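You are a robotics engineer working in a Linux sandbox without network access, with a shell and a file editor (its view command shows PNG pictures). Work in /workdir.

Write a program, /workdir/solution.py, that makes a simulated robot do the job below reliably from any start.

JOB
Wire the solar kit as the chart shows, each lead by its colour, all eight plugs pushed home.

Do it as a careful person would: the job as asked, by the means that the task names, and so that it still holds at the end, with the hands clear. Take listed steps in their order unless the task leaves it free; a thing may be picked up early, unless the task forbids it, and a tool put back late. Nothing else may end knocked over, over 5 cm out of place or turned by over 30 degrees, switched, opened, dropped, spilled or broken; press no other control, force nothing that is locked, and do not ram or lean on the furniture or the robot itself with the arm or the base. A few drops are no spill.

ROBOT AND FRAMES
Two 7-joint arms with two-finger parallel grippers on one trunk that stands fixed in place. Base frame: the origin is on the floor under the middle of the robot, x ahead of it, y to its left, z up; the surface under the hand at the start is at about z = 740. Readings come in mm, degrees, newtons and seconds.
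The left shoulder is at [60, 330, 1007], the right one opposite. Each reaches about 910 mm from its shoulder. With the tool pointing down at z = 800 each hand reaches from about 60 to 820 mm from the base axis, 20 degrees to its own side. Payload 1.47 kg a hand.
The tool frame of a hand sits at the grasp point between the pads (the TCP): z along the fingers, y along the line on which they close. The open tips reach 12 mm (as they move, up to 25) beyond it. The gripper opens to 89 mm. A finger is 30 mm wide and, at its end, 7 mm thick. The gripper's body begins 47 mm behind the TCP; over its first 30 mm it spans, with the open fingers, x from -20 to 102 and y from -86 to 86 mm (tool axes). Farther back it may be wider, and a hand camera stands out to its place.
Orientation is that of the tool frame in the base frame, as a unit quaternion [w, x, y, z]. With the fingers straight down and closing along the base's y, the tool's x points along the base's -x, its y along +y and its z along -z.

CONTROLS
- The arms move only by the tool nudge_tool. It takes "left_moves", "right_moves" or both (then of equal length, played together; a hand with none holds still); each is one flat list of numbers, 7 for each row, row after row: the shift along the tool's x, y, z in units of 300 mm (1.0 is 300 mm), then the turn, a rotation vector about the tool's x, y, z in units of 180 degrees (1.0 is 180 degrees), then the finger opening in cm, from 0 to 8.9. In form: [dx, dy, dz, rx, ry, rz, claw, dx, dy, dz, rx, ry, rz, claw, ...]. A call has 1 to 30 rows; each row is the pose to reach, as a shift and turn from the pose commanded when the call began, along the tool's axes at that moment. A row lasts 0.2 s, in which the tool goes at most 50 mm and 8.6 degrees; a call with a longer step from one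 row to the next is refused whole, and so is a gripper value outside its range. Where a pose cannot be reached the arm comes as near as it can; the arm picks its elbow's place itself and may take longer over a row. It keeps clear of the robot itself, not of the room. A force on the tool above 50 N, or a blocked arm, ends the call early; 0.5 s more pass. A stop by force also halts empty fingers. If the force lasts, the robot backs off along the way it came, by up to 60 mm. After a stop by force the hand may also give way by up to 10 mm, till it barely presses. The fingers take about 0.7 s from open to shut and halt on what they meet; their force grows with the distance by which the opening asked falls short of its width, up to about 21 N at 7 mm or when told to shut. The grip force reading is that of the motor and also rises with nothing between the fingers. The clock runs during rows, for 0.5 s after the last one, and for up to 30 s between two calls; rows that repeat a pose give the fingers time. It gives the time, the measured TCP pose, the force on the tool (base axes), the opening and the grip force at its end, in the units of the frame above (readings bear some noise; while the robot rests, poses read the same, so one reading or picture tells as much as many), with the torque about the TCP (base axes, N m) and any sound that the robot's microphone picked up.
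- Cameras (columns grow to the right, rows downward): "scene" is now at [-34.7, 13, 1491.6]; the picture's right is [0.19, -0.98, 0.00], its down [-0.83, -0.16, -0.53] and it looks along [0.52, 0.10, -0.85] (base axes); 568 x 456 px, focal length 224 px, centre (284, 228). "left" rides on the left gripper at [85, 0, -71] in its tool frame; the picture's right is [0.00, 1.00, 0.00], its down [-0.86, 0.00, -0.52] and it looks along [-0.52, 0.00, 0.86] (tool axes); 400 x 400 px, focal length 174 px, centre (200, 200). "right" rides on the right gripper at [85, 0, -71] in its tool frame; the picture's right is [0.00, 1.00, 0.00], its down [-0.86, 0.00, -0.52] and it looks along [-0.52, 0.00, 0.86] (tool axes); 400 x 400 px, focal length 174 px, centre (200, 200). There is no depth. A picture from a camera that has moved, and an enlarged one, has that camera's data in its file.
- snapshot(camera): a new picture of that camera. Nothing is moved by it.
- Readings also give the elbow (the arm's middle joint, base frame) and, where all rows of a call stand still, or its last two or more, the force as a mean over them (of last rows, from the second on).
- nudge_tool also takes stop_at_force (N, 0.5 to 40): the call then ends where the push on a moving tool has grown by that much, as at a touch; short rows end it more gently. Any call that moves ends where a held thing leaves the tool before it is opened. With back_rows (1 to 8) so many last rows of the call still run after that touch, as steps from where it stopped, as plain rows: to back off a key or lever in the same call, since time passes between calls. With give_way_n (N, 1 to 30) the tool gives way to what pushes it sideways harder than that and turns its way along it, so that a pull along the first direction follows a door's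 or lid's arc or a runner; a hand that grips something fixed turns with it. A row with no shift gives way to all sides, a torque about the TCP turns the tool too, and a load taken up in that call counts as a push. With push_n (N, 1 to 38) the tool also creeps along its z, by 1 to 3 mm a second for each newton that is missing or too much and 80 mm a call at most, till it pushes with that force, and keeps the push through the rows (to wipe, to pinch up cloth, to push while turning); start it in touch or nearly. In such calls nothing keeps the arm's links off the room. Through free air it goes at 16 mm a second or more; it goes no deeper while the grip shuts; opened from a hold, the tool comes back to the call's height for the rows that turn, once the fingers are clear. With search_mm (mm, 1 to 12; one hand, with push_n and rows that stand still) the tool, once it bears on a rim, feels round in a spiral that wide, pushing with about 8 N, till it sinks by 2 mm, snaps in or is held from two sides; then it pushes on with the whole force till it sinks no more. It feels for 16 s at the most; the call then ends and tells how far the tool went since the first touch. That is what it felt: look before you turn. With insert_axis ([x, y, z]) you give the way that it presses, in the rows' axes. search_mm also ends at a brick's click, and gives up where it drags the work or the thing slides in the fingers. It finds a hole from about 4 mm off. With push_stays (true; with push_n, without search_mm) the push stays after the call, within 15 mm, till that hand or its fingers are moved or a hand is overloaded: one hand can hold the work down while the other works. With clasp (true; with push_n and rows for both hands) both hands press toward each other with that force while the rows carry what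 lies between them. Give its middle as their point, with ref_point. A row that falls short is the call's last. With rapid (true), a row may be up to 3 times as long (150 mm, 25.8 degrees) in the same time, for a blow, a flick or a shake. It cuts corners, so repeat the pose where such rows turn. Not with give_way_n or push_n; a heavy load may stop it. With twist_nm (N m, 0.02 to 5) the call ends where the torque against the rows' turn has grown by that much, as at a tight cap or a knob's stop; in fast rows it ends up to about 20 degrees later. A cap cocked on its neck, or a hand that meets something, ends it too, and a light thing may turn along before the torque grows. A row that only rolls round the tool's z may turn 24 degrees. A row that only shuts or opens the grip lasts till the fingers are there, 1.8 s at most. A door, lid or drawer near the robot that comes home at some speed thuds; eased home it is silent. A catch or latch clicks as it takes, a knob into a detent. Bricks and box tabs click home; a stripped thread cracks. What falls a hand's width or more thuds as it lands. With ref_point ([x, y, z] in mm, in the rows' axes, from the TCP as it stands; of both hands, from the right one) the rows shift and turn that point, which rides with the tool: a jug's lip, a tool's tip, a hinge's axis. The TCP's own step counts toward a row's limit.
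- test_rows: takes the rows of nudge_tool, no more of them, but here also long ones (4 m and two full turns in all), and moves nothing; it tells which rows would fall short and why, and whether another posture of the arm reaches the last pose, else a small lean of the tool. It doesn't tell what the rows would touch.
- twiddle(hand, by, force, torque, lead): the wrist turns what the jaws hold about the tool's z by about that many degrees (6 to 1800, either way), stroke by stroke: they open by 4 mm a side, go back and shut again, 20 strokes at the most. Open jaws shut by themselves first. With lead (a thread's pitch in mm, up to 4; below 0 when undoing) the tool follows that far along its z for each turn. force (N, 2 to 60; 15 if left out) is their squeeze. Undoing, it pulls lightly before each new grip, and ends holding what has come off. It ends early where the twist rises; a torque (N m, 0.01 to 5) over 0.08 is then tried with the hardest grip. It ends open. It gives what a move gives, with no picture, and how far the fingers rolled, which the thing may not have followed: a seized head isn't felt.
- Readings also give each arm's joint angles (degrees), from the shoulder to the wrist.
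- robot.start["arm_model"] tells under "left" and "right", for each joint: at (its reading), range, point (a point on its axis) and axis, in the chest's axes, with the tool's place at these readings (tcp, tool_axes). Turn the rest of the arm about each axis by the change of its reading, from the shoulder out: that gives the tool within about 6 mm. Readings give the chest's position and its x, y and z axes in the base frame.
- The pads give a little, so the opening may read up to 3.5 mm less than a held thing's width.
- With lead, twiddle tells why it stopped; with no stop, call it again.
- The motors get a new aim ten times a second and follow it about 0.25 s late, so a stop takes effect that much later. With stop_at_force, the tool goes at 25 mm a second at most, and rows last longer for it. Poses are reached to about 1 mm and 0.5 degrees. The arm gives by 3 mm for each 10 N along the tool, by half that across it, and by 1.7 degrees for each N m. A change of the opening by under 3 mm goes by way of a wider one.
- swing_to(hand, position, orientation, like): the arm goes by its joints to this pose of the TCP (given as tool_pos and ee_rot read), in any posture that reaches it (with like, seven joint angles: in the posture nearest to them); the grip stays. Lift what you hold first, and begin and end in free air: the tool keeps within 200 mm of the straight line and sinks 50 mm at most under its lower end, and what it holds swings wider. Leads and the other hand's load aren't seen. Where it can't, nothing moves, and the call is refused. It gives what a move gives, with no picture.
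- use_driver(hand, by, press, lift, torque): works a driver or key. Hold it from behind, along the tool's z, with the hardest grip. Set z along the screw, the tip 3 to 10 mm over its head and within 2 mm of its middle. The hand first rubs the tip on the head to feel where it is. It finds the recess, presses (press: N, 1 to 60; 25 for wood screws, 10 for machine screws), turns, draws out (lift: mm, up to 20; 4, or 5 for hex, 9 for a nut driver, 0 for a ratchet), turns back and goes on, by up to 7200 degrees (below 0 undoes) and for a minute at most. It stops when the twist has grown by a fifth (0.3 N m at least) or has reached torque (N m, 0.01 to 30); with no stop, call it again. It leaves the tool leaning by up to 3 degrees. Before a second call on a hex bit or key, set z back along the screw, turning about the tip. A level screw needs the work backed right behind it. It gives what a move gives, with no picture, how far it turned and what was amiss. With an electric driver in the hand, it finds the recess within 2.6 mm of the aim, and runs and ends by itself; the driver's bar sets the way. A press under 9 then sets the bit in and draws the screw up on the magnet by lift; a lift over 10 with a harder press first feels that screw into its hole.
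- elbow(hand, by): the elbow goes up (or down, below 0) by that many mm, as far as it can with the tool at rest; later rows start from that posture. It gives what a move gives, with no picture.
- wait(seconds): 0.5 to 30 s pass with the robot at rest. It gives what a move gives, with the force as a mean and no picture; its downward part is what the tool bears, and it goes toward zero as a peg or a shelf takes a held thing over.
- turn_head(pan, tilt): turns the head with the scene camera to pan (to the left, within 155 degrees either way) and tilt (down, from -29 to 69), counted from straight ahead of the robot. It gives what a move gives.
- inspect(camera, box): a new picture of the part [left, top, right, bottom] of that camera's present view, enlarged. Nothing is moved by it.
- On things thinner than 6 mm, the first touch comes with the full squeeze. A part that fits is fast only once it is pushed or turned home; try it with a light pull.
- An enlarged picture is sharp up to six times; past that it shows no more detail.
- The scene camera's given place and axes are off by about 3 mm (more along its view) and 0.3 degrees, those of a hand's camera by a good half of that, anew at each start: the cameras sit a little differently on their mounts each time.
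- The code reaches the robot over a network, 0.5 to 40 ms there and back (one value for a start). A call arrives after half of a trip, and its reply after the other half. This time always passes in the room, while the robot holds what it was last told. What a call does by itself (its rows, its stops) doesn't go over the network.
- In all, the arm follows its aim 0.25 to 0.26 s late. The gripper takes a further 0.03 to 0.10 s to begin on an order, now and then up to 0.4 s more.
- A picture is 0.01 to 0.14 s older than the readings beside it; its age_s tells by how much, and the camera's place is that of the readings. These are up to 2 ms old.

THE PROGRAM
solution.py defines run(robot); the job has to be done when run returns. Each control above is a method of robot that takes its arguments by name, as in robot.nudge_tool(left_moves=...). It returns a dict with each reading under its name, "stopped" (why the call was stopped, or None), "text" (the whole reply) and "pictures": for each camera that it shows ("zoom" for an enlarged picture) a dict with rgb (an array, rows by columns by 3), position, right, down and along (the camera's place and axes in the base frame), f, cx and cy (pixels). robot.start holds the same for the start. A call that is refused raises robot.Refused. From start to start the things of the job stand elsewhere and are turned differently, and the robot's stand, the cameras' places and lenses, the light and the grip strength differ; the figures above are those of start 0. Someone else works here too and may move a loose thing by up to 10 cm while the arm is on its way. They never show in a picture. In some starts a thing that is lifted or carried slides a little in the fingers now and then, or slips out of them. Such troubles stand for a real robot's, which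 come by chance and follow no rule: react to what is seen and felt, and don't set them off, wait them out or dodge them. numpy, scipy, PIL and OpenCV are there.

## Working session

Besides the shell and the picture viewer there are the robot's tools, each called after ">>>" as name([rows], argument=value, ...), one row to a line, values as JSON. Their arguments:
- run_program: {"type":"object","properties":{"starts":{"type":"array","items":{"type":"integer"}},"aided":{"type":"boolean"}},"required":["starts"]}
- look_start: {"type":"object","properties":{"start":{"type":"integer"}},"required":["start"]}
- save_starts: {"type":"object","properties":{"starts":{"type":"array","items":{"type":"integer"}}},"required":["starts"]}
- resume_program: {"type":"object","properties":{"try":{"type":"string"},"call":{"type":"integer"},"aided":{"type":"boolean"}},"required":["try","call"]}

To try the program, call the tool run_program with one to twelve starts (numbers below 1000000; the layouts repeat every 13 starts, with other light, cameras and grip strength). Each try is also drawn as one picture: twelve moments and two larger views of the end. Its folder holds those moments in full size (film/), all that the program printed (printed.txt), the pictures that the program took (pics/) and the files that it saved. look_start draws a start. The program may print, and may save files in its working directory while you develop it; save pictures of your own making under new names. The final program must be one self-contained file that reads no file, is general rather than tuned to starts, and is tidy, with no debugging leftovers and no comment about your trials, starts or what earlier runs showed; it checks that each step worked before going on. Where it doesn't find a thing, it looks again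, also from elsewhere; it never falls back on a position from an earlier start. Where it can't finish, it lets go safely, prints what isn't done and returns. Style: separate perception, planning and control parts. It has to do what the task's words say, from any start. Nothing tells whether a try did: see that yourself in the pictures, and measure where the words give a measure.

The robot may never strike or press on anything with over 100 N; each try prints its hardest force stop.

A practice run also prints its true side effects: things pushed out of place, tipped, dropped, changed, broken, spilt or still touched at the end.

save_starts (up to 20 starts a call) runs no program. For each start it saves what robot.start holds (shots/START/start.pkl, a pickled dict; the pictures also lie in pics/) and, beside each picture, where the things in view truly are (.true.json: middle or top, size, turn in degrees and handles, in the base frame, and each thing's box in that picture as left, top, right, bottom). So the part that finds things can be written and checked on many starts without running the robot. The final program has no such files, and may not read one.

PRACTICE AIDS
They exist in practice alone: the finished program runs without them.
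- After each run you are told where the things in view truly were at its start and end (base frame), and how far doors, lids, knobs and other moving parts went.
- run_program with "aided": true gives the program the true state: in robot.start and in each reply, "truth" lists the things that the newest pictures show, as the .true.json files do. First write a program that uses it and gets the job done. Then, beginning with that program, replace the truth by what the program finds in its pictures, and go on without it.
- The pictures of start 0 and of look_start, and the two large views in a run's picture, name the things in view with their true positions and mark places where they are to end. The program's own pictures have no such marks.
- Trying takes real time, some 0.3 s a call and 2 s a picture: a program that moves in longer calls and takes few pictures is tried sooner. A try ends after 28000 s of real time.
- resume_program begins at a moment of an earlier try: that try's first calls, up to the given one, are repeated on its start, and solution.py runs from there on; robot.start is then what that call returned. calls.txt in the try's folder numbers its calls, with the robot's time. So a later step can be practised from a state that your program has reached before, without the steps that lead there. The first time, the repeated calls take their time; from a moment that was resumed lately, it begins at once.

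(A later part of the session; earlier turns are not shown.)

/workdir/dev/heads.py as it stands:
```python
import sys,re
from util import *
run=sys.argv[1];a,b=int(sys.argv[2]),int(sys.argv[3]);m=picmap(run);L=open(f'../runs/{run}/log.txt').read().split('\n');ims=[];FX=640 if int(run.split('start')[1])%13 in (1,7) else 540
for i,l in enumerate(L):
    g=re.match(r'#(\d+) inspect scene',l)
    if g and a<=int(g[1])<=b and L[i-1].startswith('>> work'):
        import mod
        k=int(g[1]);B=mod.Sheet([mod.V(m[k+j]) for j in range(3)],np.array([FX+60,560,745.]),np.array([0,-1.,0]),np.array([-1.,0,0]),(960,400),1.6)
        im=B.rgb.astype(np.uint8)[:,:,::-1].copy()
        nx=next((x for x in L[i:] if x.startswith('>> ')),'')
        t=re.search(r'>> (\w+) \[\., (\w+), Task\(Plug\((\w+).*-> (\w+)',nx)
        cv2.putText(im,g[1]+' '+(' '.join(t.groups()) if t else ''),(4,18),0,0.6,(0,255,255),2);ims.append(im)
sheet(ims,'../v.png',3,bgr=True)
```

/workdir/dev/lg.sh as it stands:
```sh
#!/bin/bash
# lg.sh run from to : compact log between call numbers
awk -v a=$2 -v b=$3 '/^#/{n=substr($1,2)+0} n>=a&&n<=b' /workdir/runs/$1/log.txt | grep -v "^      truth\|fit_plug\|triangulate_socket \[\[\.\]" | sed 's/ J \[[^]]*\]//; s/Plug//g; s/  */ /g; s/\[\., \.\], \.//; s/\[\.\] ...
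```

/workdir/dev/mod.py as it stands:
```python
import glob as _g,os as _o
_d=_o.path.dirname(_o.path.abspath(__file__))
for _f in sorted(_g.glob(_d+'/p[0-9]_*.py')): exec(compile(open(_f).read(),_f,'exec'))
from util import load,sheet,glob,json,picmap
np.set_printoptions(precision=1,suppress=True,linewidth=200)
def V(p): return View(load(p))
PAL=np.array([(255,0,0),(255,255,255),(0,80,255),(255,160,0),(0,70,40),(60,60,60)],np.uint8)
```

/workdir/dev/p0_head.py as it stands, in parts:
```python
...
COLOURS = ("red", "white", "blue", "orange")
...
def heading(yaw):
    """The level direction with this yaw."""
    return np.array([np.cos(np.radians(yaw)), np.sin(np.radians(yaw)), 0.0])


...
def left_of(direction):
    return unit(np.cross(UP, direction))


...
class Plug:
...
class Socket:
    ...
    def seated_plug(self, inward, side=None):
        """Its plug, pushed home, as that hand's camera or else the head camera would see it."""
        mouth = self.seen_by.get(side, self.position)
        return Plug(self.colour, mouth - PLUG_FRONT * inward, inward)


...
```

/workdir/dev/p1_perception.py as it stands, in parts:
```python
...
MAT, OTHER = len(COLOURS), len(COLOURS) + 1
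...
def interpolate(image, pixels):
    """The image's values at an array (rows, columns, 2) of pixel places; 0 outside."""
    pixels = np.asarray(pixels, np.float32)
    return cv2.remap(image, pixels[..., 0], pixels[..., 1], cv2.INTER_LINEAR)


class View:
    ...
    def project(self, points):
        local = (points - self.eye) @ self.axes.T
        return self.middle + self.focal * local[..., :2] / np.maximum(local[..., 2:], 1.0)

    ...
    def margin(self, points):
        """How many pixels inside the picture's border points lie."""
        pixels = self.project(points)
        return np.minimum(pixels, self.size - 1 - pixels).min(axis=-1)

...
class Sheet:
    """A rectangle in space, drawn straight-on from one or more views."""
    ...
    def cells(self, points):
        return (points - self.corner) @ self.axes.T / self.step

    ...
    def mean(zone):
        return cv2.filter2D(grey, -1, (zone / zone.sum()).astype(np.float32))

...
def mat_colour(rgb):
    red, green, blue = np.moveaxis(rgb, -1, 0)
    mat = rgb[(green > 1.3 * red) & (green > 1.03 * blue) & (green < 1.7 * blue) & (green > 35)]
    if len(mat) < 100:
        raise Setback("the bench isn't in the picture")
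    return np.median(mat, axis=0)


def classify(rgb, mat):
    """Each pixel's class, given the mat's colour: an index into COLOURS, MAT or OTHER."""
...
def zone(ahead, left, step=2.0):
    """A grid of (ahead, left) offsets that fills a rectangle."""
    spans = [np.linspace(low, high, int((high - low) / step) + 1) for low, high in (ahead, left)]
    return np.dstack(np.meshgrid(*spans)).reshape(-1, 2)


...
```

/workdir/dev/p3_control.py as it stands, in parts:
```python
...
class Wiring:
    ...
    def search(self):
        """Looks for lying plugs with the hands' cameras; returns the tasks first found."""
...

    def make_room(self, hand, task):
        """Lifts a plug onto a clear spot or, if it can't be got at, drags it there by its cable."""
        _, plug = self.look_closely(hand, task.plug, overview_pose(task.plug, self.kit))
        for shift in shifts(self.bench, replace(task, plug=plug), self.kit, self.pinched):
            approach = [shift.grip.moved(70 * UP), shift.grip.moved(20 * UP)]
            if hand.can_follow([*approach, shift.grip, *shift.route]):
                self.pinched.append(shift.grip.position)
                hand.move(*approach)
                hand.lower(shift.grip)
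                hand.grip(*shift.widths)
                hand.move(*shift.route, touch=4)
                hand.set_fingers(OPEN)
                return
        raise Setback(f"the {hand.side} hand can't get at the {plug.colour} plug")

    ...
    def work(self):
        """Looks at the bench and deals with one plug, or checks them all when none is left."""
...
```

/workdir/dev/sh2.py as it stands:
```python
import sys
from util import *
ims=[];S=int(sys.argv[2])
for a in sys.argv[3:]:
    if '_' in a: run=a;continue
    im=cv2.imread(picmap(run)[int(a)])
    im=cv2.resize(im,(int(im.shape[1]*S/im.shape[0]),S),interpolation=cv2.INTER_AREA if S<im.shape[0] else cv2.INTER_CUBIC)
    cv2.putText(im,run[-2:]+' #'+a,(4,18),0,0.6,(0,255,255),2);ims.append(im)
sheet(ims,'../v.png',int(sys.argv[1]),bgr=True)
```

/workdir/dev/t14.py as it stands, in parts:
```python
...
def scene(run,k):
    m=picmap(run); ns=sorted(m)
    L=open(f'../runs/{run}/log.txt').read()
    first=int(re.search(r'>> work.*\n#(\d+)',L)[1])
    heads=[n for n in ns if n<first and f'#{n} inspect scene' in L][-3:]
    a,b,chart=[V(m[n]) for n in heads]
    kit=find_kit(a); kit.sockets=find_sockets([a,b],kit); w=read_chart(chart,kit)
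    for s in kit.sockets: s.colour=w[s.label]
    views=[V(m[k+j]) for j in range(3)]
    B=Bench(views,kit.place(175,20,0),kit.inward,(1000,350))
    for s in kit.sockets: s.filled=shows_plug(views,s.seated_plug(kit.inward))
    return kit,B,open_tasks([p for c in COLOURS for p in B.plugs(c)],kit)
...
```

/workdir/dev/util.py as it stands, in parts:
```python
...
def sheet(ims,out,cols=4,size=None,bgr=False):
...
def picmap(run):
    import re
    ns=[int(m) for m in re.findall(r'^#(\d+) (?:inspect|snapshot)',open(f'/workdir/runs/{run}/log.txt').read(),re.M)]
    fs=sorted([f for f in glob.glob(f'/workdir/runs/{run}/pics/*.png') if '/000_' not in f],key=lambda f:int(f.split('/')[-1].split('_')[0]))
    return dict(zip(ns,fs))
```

View /workdir/v.png

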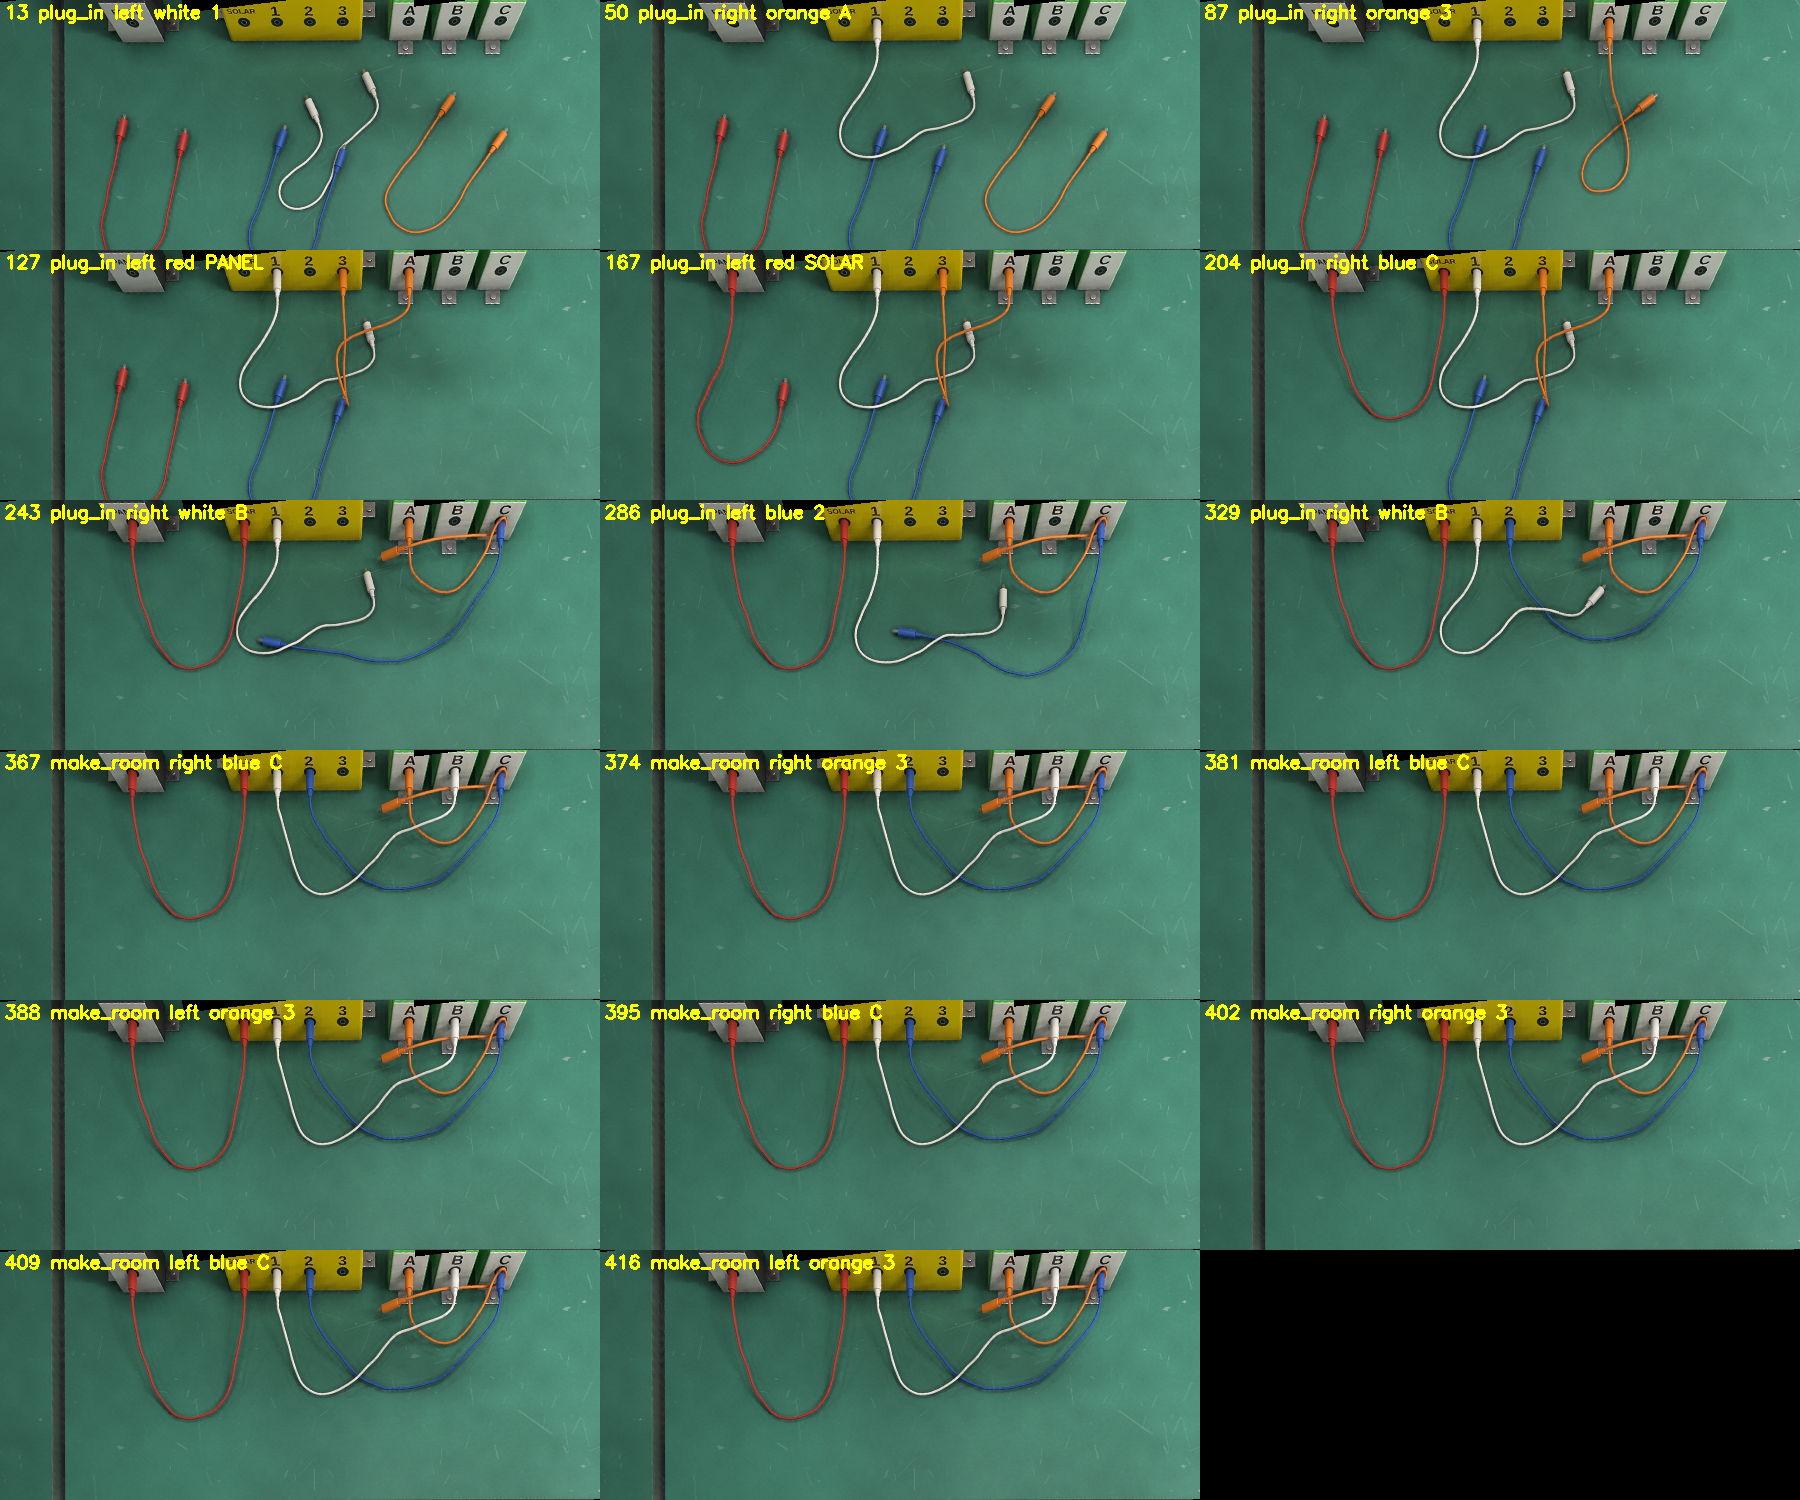

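```bash
cd /workdir/dev; ./lg.sh 013_start26 204 228 150 | grep -v "inspect scene"; grep -h "= order" ../runs/013_start26/log.txt | head -3; python sh2.py 3 450 013_start26 213 215 221
```

```text
 filled PANEL SOLAR 1 3 A
 = order B:1.8 2:2.3 C:2.7
 = no room (white [466.6 -33.1 746. ] yaw 15.0 pitch 0.0)
 = no room (blue [375.7 108.4 746. ] yaw -15.0 pitch 0.0)
#207 test right every row is in reach
>> plug_in [., right, Task((blue [344.3 14.2 746. ] yaw -15.0 pitch 0.0) -> C)]
#208 nudge r t219.3 n10 [ 482.5 -183.1 862.3] F [-0.6 0.2 -0.9] w 21.8 0.0 
#209 inspect right
#210 nudge r t221.1 n6 [ 483.5 -282. 864. ] F [ 0.3 -0.3 -0.9] w 21.8 0.2 
#211 inspect right
 = triangulate_socket [[., .], [ 539.9 -232.1 778.4], [ 1. 0. -0.]] -> [ 537.2 -228.3 784. ]
#212 nudge r t223.7 n10 [317.6 -37.9 833.9] F [0. 0.9 0. ] w 21.8 0.0 
#213 inspect right
 = measure_lying_plug [(blue [349.3 19.2 746. ] yaw -15.0 pitch 0.0), [.]] -> (blue [348.3 17.6 745.8] yaw -19.0 pitch 0.6)
#214 nudge r t226.0 n7 [336.9 20.9 789.3] F [-0.3 0.3 -0.1] w 21.8 0.1 
#215 inspect right
 = measure_lying_plug [(blue [349.3 19.2 746. ] yaw -15.0 pitch 0.0), [., .]] -> (blue [347.4 17.4 747.1] yaw -18.4 pitch 0.1)
#216 nudge r t228.1 n1 [337.8 20.7 771.8] F [-1. -1.4 2.5] w 21.8 0.1 
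#217 nudge r t229.0 n2 [337.4 21. 769.1] F [-0.4 -0.7 5.5] w 21.8 0.1 
#218 nudge r t230.4 n2 [337.3 20.7 768.9] F [-2.3 -2.4 5.5] w 12.0 28.3 
#219 nudge r t234.8 n19 [ 479. -227. 814.2] F [0.5 0.8 0.1] w 12.0 27.9 ['heard: pop']
#220 inspect right
 = measure_held_plug [(blue [ 489.6 -226.9 792.4] yaw 0.6 pitch 0.1), .] -> (blue [ 489.7 -225. 792.7] yaw 1.1 pitch -0.6)
#221 nudge r t236.2 n4 [ 497.7 -229.3 805. ] F [0.3 0.9 0.1] w 12.0 28.2 
#222 nudge r t237.2 n2 [ 498.8 -231.3 806.1] F [ 0.7 -0.4 0.2] w 12.0 28.0 
#223 nudge r t238.1 n2 [ 499.6 -229.8 804.8] F [-0.3 0.4 0. ] w 12.0 27.6 
#224 nudge r t239.0 n2 [ 499.6 -229.8 804.8] F [ 0.1 0.7 -0.4] w 12.0 28.0 
#225 nudge r t240.0 n2 [ 501.1 -231. 805.6] F [-0.8 -0.1 0.9] w 12.0 28.1 
#226 nudge r t240.9 n2 [ 502.4 -230.7 805.6] F [ 0. 0.5 -1. ] w 12.0 27.7 
#227 nudge r t241.9 n2 [ 504.1 -231.1 805.6] F [-0.7 -0.1 1.1] w 12.0 28.4 
#228 nudge r t242.9 n2 [ 505.1 -231.4 805.5] F [-2.1 -0.4 3.2] w 12.0 28.1 
  = order PANEL:2.1 SOLAR:2.1 1:2.1 B:2.6 2:2.9 C:3.3 3:2.3 A:2.1
  = order PANEL:2.0 SOLAR:2.0 B:2.5 2:2.5 C:2.6 3:2.0 A:2.0
  = order PANEL:2.0 SOLAR:2.1 B:2.8 2:2.5 C:2.7 3:2.0Traceback (most recent call last):
  File "/workdir/dev/sh2.py", line 6, in <module>
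    im=cv2.imread(picmap(run)[int(a)])
                  ~~~~~~~~~~~^^^^^^^^
KeyError: 221
```

```bash
cd /workdir/dev; python sh2.py 3 450 013_start26 213 215 220 && cp ../v.png ../v1.png; python heads.py 013_start35 0 470
```

```text
(no output)
```

View /workdir/v1.png

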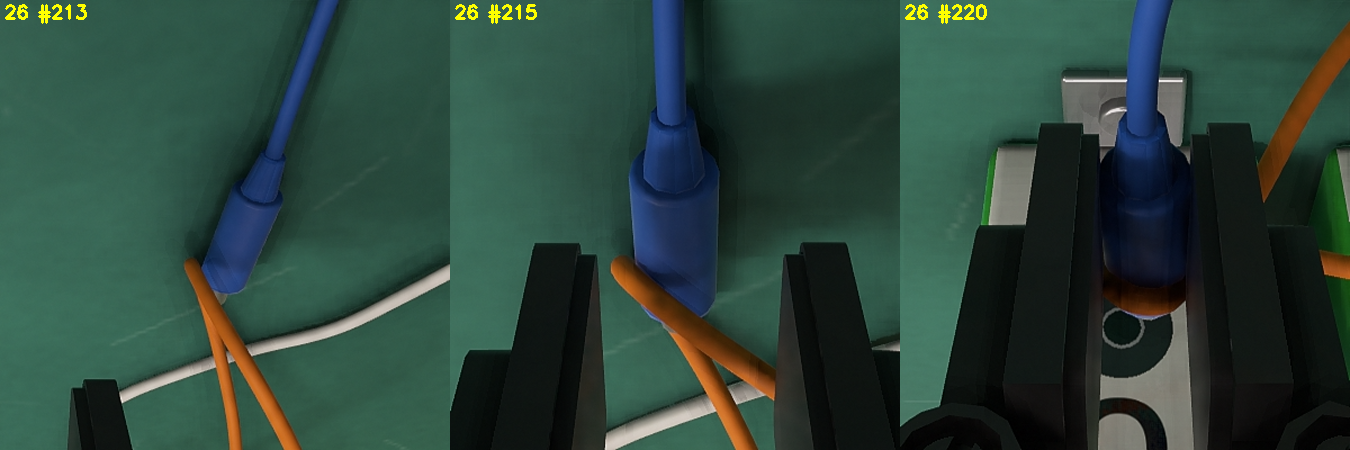

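View /workdir/v.png

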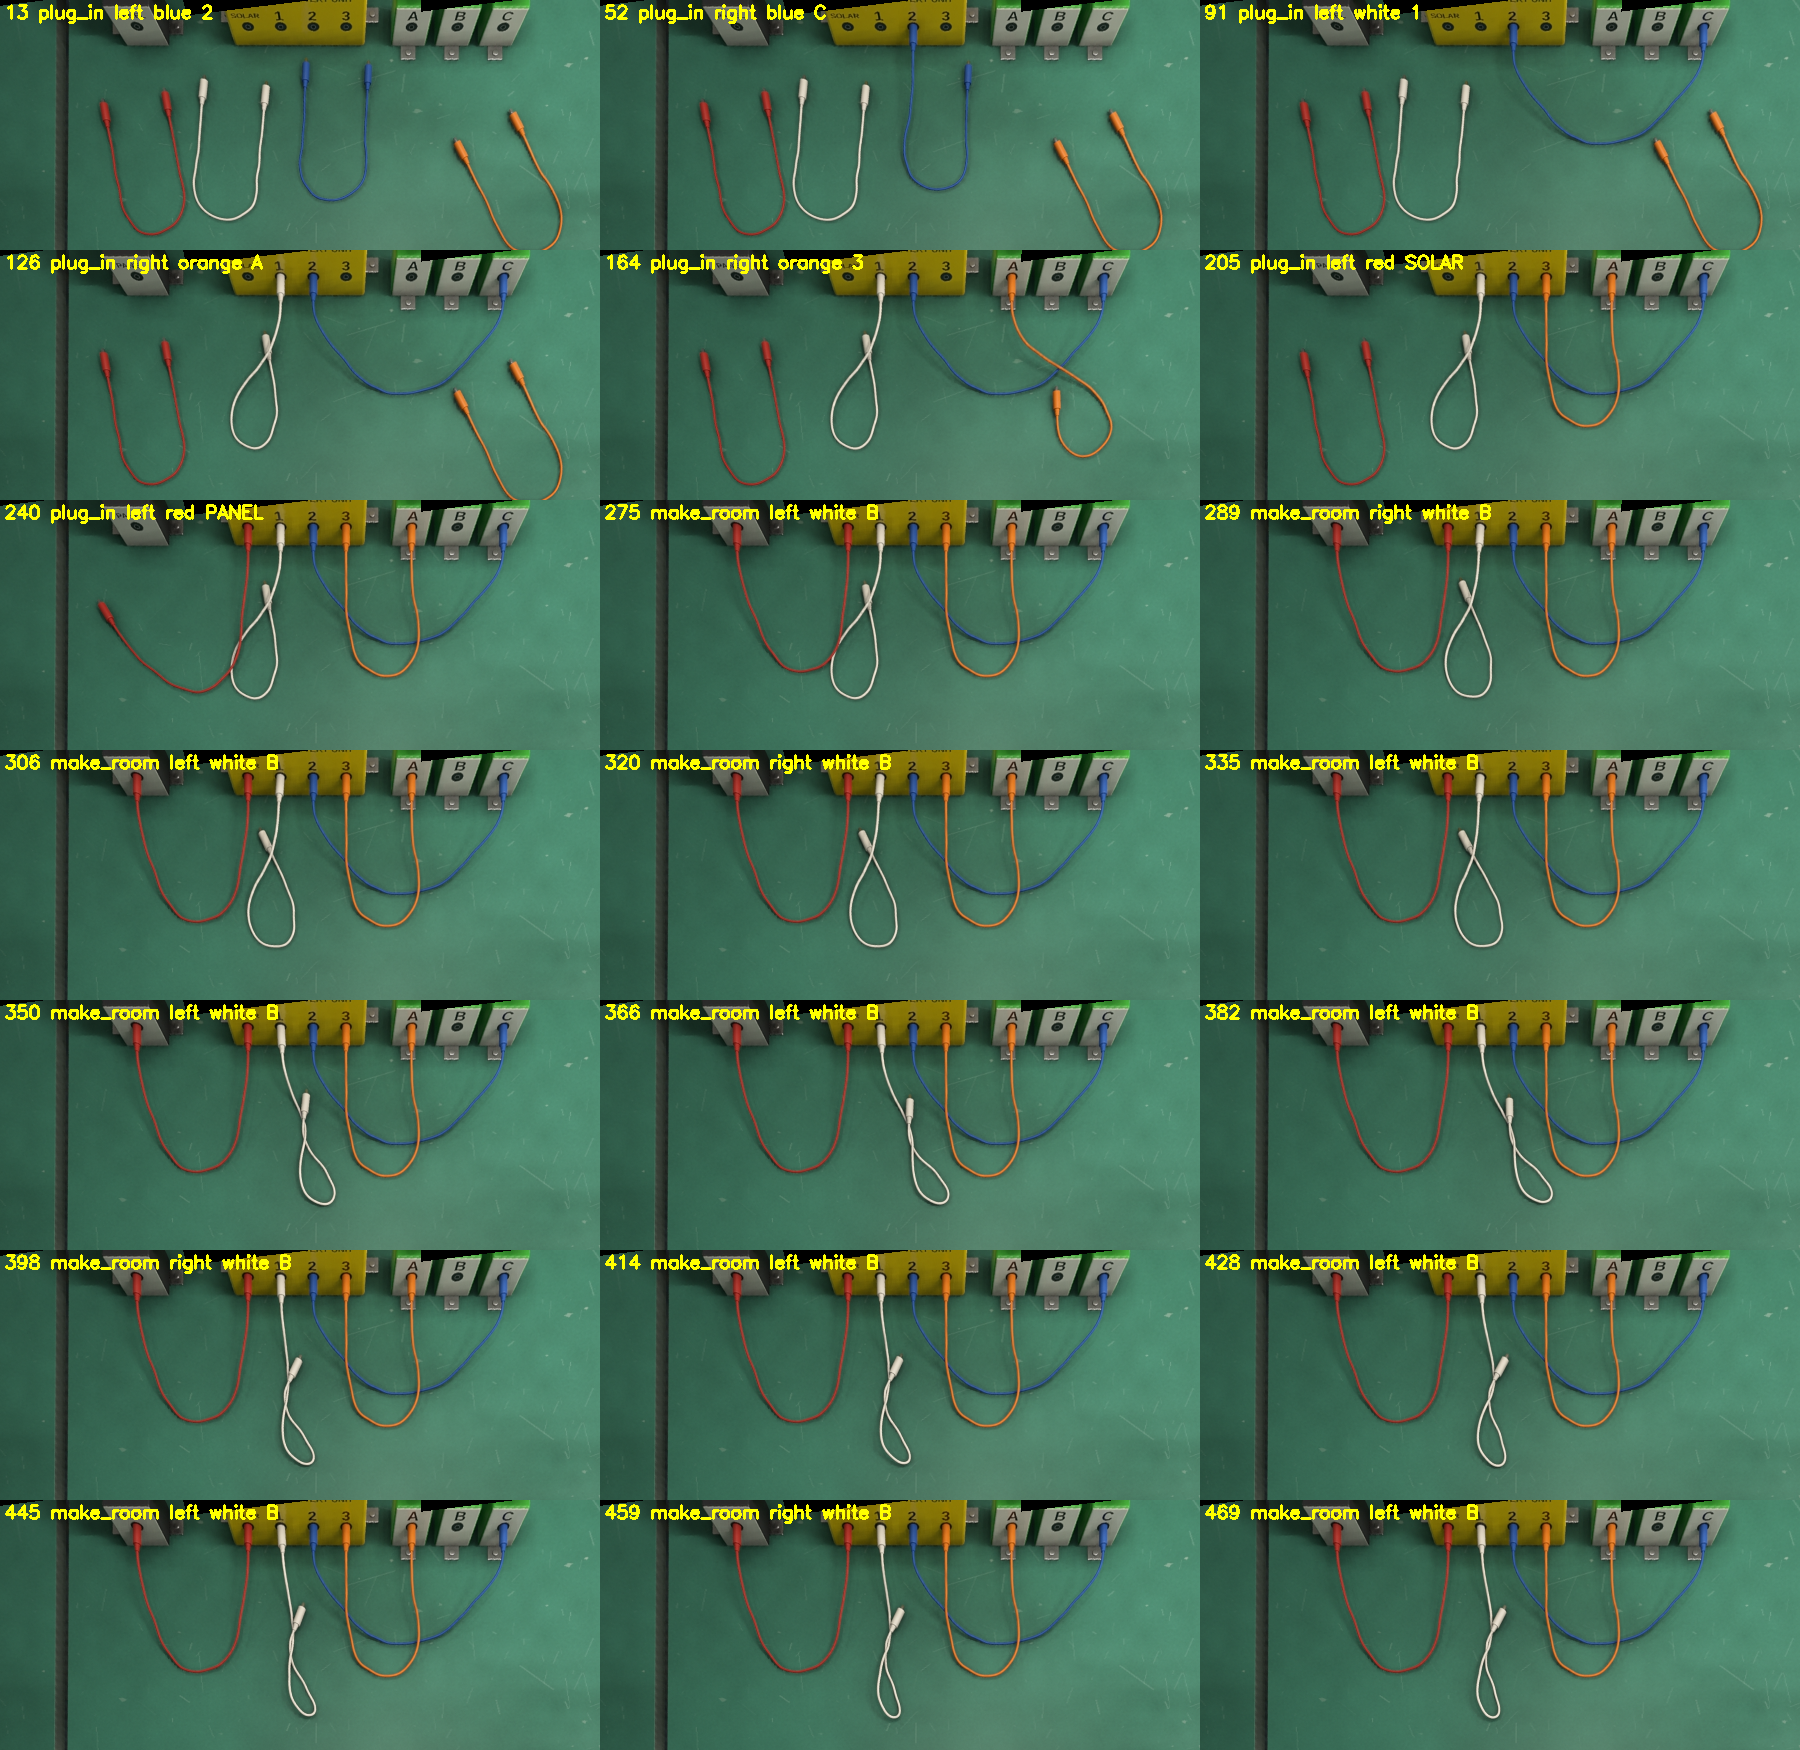

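```bash
cd /workdir/dev; cat > moves.py <<'EOF'
# first survey and the surveys before each make_room, for some runs
import sys,re,mod
from util import *
ims=[]
for run in sys.argv[1:]:
  m=picmap(run);L=open(f'../runs/{run}/log.txt').read().split('\n');s=int(run.split('start')[1]);FX=640 if s%13 in (1,7) else 540;first=True
  for i,l in enumerate(L):
    g=re.match(r'#(\d+) inspect scene',l)
    if g and L[i-1].startswith('>> work'):
        nx=next((x for x in L[i:] if x.startswith('>> ')),'')
        if not(first or 'make_room' in nx): continue
        first=False
        k=int(g[1]);B=mod.Sheet([mod.V(m[k+j]) for j in range(3)],np.array([FX+60,480,745.]),np.array([0,-1.,0]),np.array([-1.,0,0]),(800,370),1.8)
        im=B.rgb.astype(np.uint8)[:,:,::-1].copy()
        t=re.search(r'>> (\w+) \[\., (\w+), Task\(Plug\((\w+).*-> (\w+)',nx)
        cv2.putText(im,f'{s} #{k} '+(t[3]+' '+t[4] if t else ''),(4,198),0,0.5,(0,255,255),1);ims.append(im)
sheet(ims,'../v.png',4,bgr=True)
EOF
python moves.py 013_start27 013_start28 013_start30 013_start32 013_start34 013_start36
```

```text
(no output)
```

View /workdir/v.png

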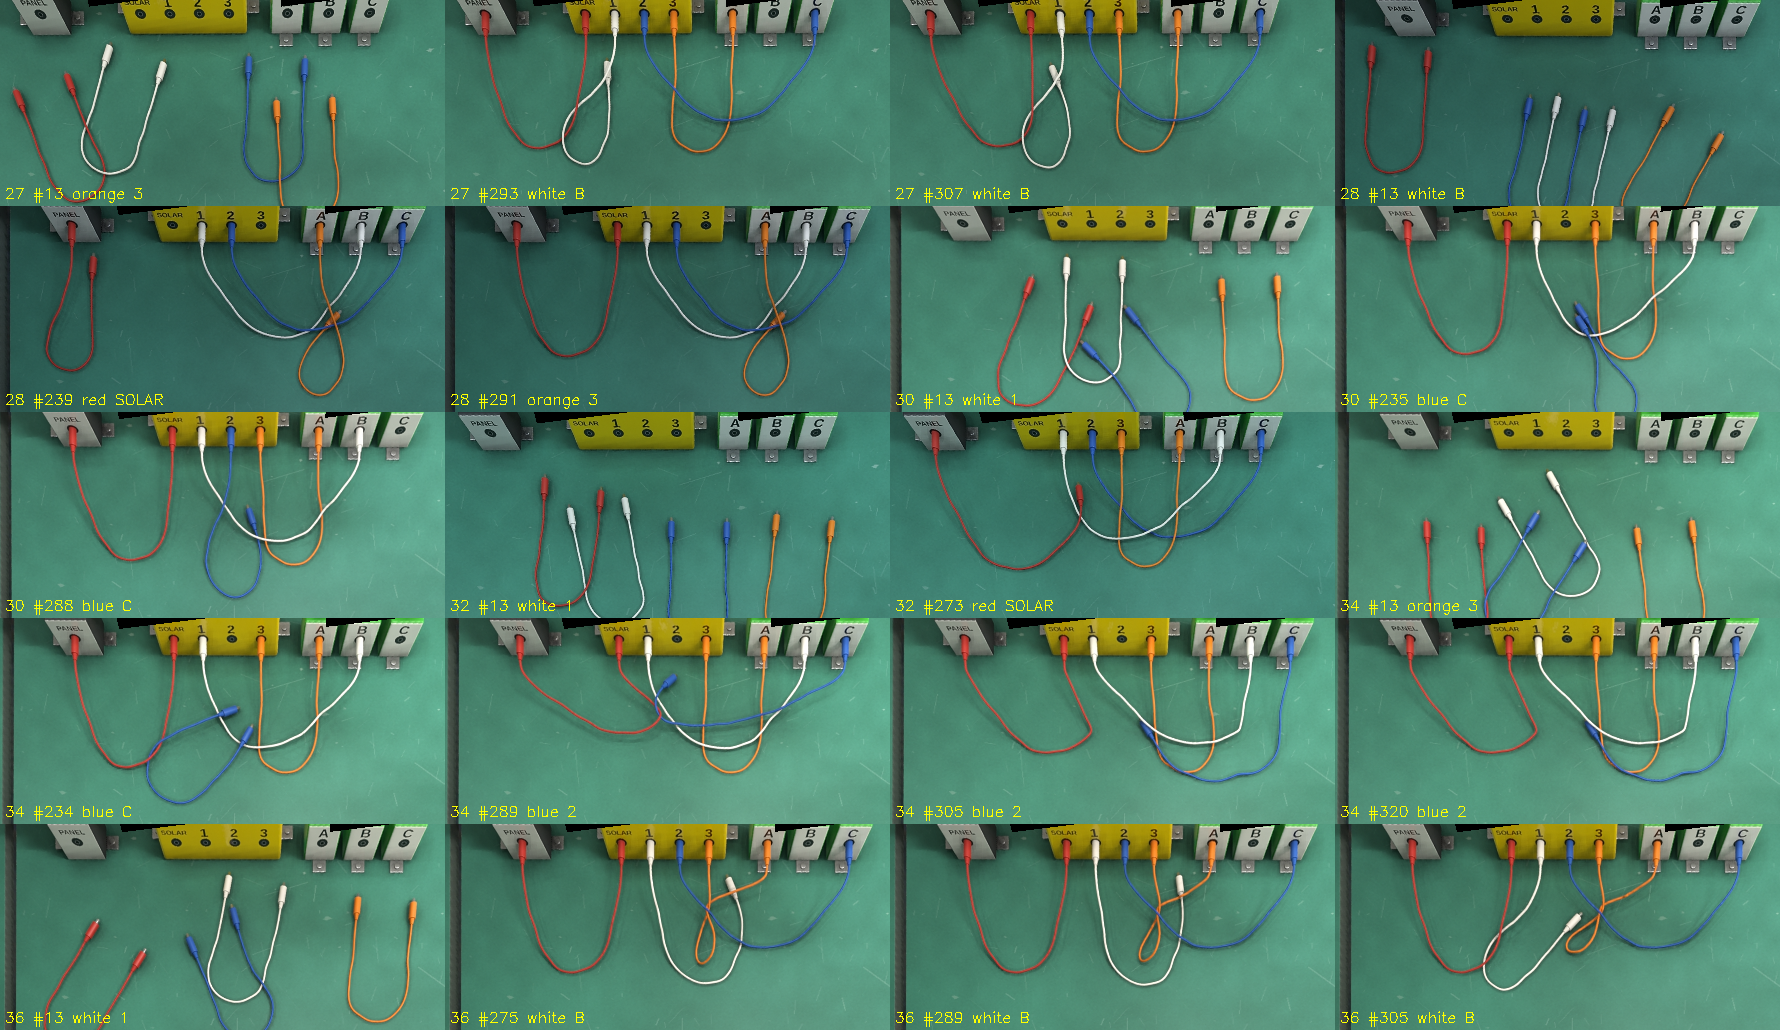

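```bash
cd /workdir/dev; cat > t15.py <<'EOF'
from mod import *
import re
R={'lying':[],'held':[]}
def foreign(v,p,along,half):
    pts=p.centre+zone(along,(-half,half),0.5)@np.array([p.axis,left_of(p.axis)])
    px=v.project(pts[None])
    c=classify(interpolate(cv2.blur(v.rgb,(5,5)),px),mat_colour(v.rgb))[0]
    return float(((c<MAT)&(c!=COLOURS.index(p.colour))).mean())
for d in sorted(glob.glob('../runs/01[013]_*')):
    run=d.split('/')[-1]; m=picmap(run); n=None
    for l in open(d+'/log.txt'):
        g=re.match(r'#(\d+) inspect',l)
        if g:n=int(g[1])
        g=re.match(r'  = measure_lying_plug .*\[\., \.\]\] -> Plug\((\w+) \[(.*)\] yaw (\S+) pitch (\S+)\)',l);k='lying'
        if not g: g=re.match(r'  = measure_held_plug .* -> Plug\((\w+) \[(.*)\] yaw (\S+) pitch (\S+)\)',l);k='held'
        if not g: continue
        p=Plug(g[1],np.array(g[2].split(),float),heading(float(g[3]))); v=V(m[n])
        R[k].append((round(foreign(v,p,(-14,19),3.5),3),run,n,p.colour))
ims=[]
for k,res in R.items():
  res.sort(reverse=True);print(k,len(res),[r[0] for r in res[:30]])
  for r in res[:8]:
    im=cv2.resize(cv2.imread(picmap(r[1])[r[2]]),(220,220),interpolation=cv2.INTER_AREA);cv2.putText(im,'%s %s %.2f'%(r[1][2:],r[2],r[0]),(4,18),0,0.5,(0,255,255),2);ims.append(im)
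sheet(ims,'../v.png',8,bgr=True)
EOF
python t15.py
cat > t16.py <<'EOF'
from t14 import *
import t14
vals=[]
for d in sorted(glob.glob('../runs/01[13]_*')):
    run=d.split('/')[-1]; m=picmap(run); L=open(d+'/log.txt').read()
    ks=[int(x) for x in re.findall(r'>> work.*\n#(\d+) inspect',L)][:16]
    kit=scene(run,ks[0])[0]
    for k in ks:
        views=[V(m[k+j]) for j in range(3)]
        for s in kit.sockets:
            p=s.seated_plug(kit.inward); view=max(views,key=lambda v:v.margin(p.centre))
            offs=[zone((a,a+6),(-3,3),1.5) for a in (-10,0,10)]
            pts=p.centre+np.array(offs)@(p.axis,left_of(p.axis))
            c=classify(interpolate(view.rgb,view.project(pts)),mat_colour(view.rgb[::4,::4]))
            f=(c==COLOURS.index(p.colour)).mean(axis=1)
            if f.min()<0.8 and f.mean()>0.25: vals.append((run,k,s.label,f.round(1).tolist()))
print(len(vals)); 
import collections
seen=collections.OrderedDict()
for v in vals: seen.setdefault((v[0],v[2],tuple(np.round(np.array(v[3])*3))),v)
for v in list(seen.values())[:40]:print(v)
EOF
python t16.py
```

```text
lying 325 [0.286, 0.131, 0.074, 0.053, 0.011, 0.0, 0.0, 0.0, 0.0, 0.0, 0.0, 0.0, 0.0, 0.0, 0.0, 0.0, 0.0, 0.0, 0.0, 0.0, 0.0, 0.0, 0.0, 0.0, 0.0, 0.0, 0.0, 0.0, 0.0, 0.0]
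held 285 [0.525, 0.262, 0.258, 0.256, 0.25, 0.221, 0.213, 0.203, 0.203, 0.199, 0.189, 0.188, 0.186, 0.183, 0.181, 0.168, 0.166, 0.165, 0.163, 0.153, 0.151, 0.143, 0.139, 0.139, 0.136, 0.129, 0.124, 0.118, 0.112, 0.109]
189
('011_start0', 8, 'B', [1.0, 1.0, 0.0])
('011_start1', 8, 'B', [1.0, 1.0, 0.0])
('011_start1', 125, '3', [0.8, 0.8, 0.8])
('011_start1', 138, '3', [0.9, 0.8, 0.8])
('011_start1', 323, '3', [0.8, 0.9, 0.8])
('011_start10', 8, 'B', [1.0, 1.0, 0.0])
('011_start2', 8, 'B', [1.0, 1.0, 0.0])
('011_start2', 81, '3', [0.8, 0.8, 0.9])
('011_start2', 102, '3', [0.8, 0.8, 0.8])
('011_start2', 359, '3', [0.8, 0.9, 0.8])
('011_start3', 8, 'B', [1.0, 1.0, 0.0])
('011_start4', 8, 'B', [1.0, 1.0, 0.0])
('011_start5', 8, 'B', [1.0, 1.0, 0.0])
('011_start7', 8, 'B', [1.0, 1.0, 0.0])
('011_start7', 235, '3', [0.8, 0.5, 0.4])
('011_start7', 270, '3', [0.8, 0.8, 0.7])
('011_start8', 8, 'B', [1.0, 1.0, 0.0])
('011_start9', 8, 'B', [1.0, 1.0, 0.0])
('013_start26', 13, 'B', [1.0, 1.0, 0.0])
('013_start26', 127, '3', [0.7, 0.8, 0.8])
('013_start26', 167, '3', [0.7, 0.8, 0.9])
('013_start26', 243, 'B', [0.2, 1.0, 0.0])
('013_start26', 243, 'C', [1.0, 1.0, 0.6])
('013_start26', 367, 'C', [1.0, 1.0, 0.4])
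('013_start27', 13, 'B', [1.0, 1.0, 0.0])
('013_start28', 13, 'B', [1.0, 1.0, 0.0])
('013_start29', 13, 'B', [1.0, 1.0, 0.0])
('013_start30', 13, 'B', [1.0, 1.0, 0.0])
('013_start31', 13, 'B', [1.0, 1.0, 0.0])
('013_start32', 13, 'B', [1.0, 1.0, 0.0])
('013_start33', 13, 'B', [1.0, 1.0, 0.0])
('013_start34', 13, 'B', [1.0, 1.0, 0.0])
('013_start35', 13, 'B', [1.0, 1.0, 0.0])
('013_start35', 320, '3', [0.8, 0.9, 0.9])
('013_start35', 320, 'A', [0.8, 1.0, 1.0])
('013_start35', 382, '3', [0.8, 0.9, 0.8])
('013_start36', 13, 'B', [1.0, 1.0, 0.0])
('013_start37', 13, 'B', [1.0, 1.0, 0.0])
```

View /workdir/v.png

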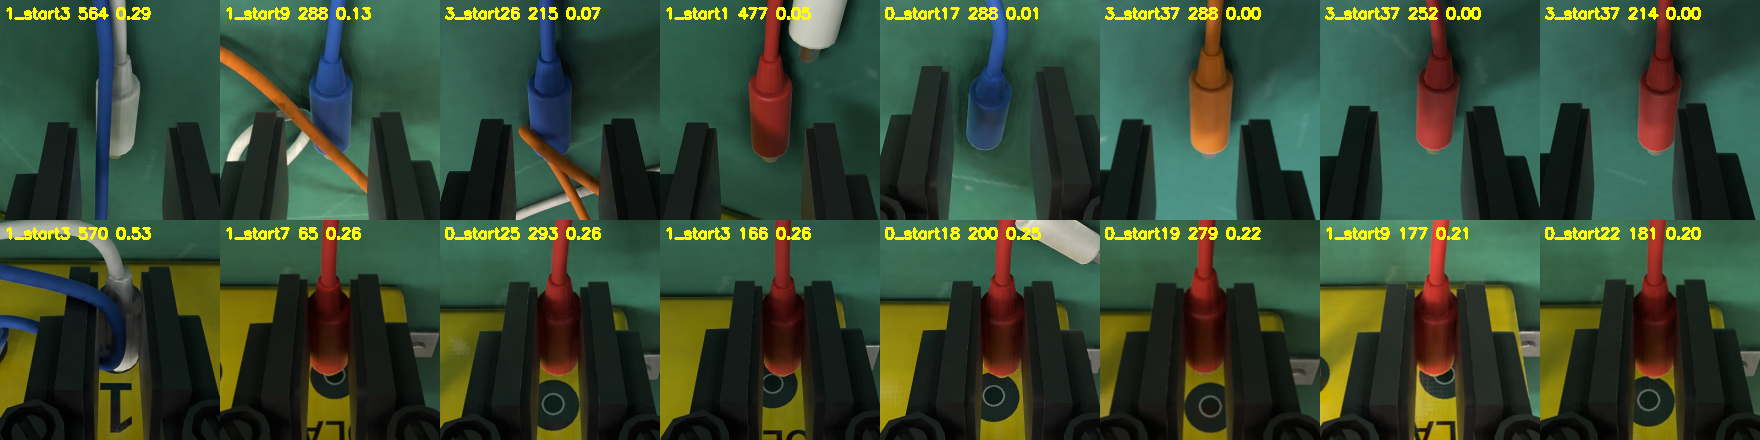

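```bash
cd /workdir/dev; cat > t17.py <<'EOF'
from t14 import *
ims=[]
for run,k in (('011_start7',235),('011_start7',270),('013_start26',127),('013_start26',367),('013_start28',291)):
    kit=scene(run,k)[0]; m=picmap(run); views=[V(m[k+j]) for j in range(3)]
    for lab in '3' if k!=367 else 'C':
        s=next(s for s in kit.sockets if s.label==lab); p=s.seated_plug(kit.inward); view=max(views,key=lambda v:v.margin(p.centre))
        S=Sheet([view],p.centre+35*kit.left+35*kit.inward,-kit.left,-kit.inward,(70,70),0.25)
        c=classify(S.rgb,mat_colour(view.rgb)); im=np.vstack([S.rgb.astype(np.uint8),PAL[c]]).copy()
        for o in (0,280):
          for a in (-10,0,10):
            q=[S.cells(p.centre+x*kit.inward+y*kit.left).astype(int)+(0,o) for x,y in ((a,-3),(a+6,3))]; cv2.rectangle(im,tuple(map(int,q[0])),tuple(map(int,q[1])),(0,255,0),1)
        ims.append(im); print(run,k,(S.rgb[130:150,134:146].mean((0,1))/mat_colour(view.rgb)).round(2).tolist(),(S.rgb[100:130,60:90].mean((0,1))/mat_colour(view.rgb)).round(2).tolist())
sheet(ims,'../v.png',5)
EOF
python t17.py
```

```text
011_start7 235 [3.880000114440918, 1.159999966621399, 0.3400000035762787] [2.1700000762939453, 1.0499999523162842, 0.05000000074505806]
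011_start7 270 [3.819999933242798, 1.1299999952316284, 0.36000001430511475] [2.2799999713897705, 1.090000033378601, 0.03999999910593033]
013_start26 127 [3.7300000190734863, 1.090000033378601, 0.3700000047683716] [1.9600000381469727, 0.949999988079071, 0.07999999821186066]
013_start26 367 [0.8199999928474426, 0.7300000190734863, 1.5499999523162842] [1.1799999475479126, 0.6700000166893005, 0.7300000190734863]
013_start28 291 [2.2899999618530273, 1.090000033378601, 0.11999999731779099] [2.359999895095825, 1.1299999952316284, 0.12999999523162842]
```

View /workdir/v.png

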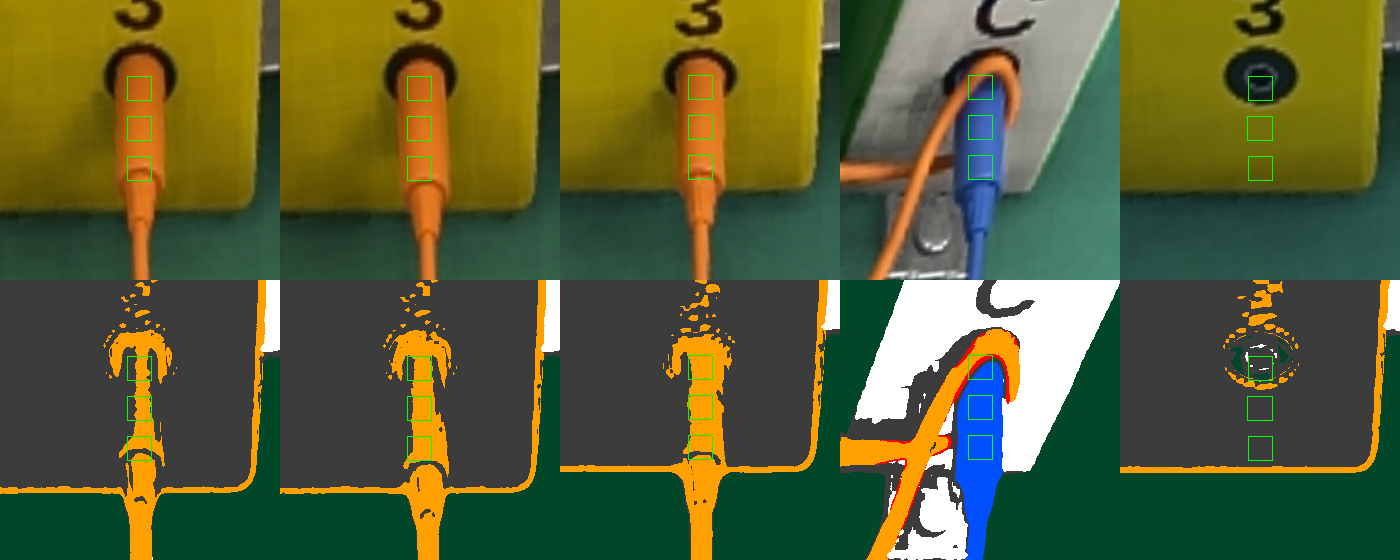

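```bash
cd /workdir/dev; cat > t18.py <<'EOF'
from t14 import *
import pickle,os
# cache of seated-plug samples (first & last surveys) for tuning the tints
out=[]
for d in sorted(glob.glob('../runs/01[013]_*')):
    run=d.split('/')[-1]; m=picmap(run); L=open(d+'/log.txt').read()
    ks=[int(x) for x in re.findall(r'>> work.*\n#(\d+) inspect',L)]
    kit=scene(run,ks[0])[0]
    for k,full in ((ks[0],False),(ks[-1],True)):
        views=[V(m[k+j]) for j in range(3)]
        for s in kit.sockets:
            p=s.seated_plug(kit.inward); view=max(views,key=lambda v:v.margin(p.centre))
            pts=p.centre+np.array([zone((a,a+6),(-3,3),1.5) for a in (-10,0,10)])@(p.axis,left_of(p.axis))
            out.append((run,s.label,s.colour,full,interpolate(view.rgb,view.project(pts))/mat_colour(view.rgb)))
pickle.dump(out,open('seated.pkl','wb'))
np.set_printoptions(precision=2)
for lab,full in (('3',True),('3',False),('SOLAR',True),('1',True),('2',True),('A',True)):
    t=np.vstack([o[4][:2].reshape(-1,3) for o in out if o[1]==lab and o[3]==full]);f=np.log(t+0.05)
    print(lab,full,np.median(t,0),'r-g',np.percentile(f[:,0]-f[:,1],[2,10,50,90,98]),'b-g',np.percentile(f[:,2]-f[:,1],[2,10,50,90,98]))
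EOF
python t18.py; sed -n '/^def read_chart/,/^# ---- Outlines/p' p1_perception.py | tail -16
```

```text
        paper = np.percentile(sheet.rgb[y:y + h, x:x + w], 75, axis=(0, 1))
        lines = [np.linspace((x + w + 10, y + share * h), (end_x - 10, end_y + share * end_h), 40)
                 for share in np.linspace(0.1, 0.9, 17)]
        tints = np.median(interpolate(sheet.rgb, lines), axis=1) / paper
        tint = tints[(np.ptp(tints, axis=1) + 0.1 * tints.max(axis=1)).argmax()]
        misfits.append([np.linalg.norm(tint - BAR_TINTS[colour]) for colour in COLOURS])
    colours = [COLOURS[k] for k in linear_sum_assignment(misfits)[1]]
    wiring = {}
    for side, labels in zip(sides, (UNIT_LABELS, DEVICE_LABELS)):
        words = [last_word(sheet.rgb[y + 2:y + h - 2, x + 2:x + w - 2], 0.25 * h)
                 for x, y, w, h in side]
        wiring.update(zip(name_words(words, labels), colours))
    return wiring if len(wiring) == 2 * len(COLOURS) else {}


# ---- Outlines fitted to edges --------------------------------------------------------Traceback (most recent call last):
  File "/workdir/dev/t18.py", line 8, in <module>
    kit=scene(run,ks[0])[0]
        ~~~~~^^^^^^^^^^^
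  File "/workdir/dev/t14.py", line 12, in scene
    views=[V(m[k+j]) for j in range(3)]
             ~^^^^^
KeyError: 9
```

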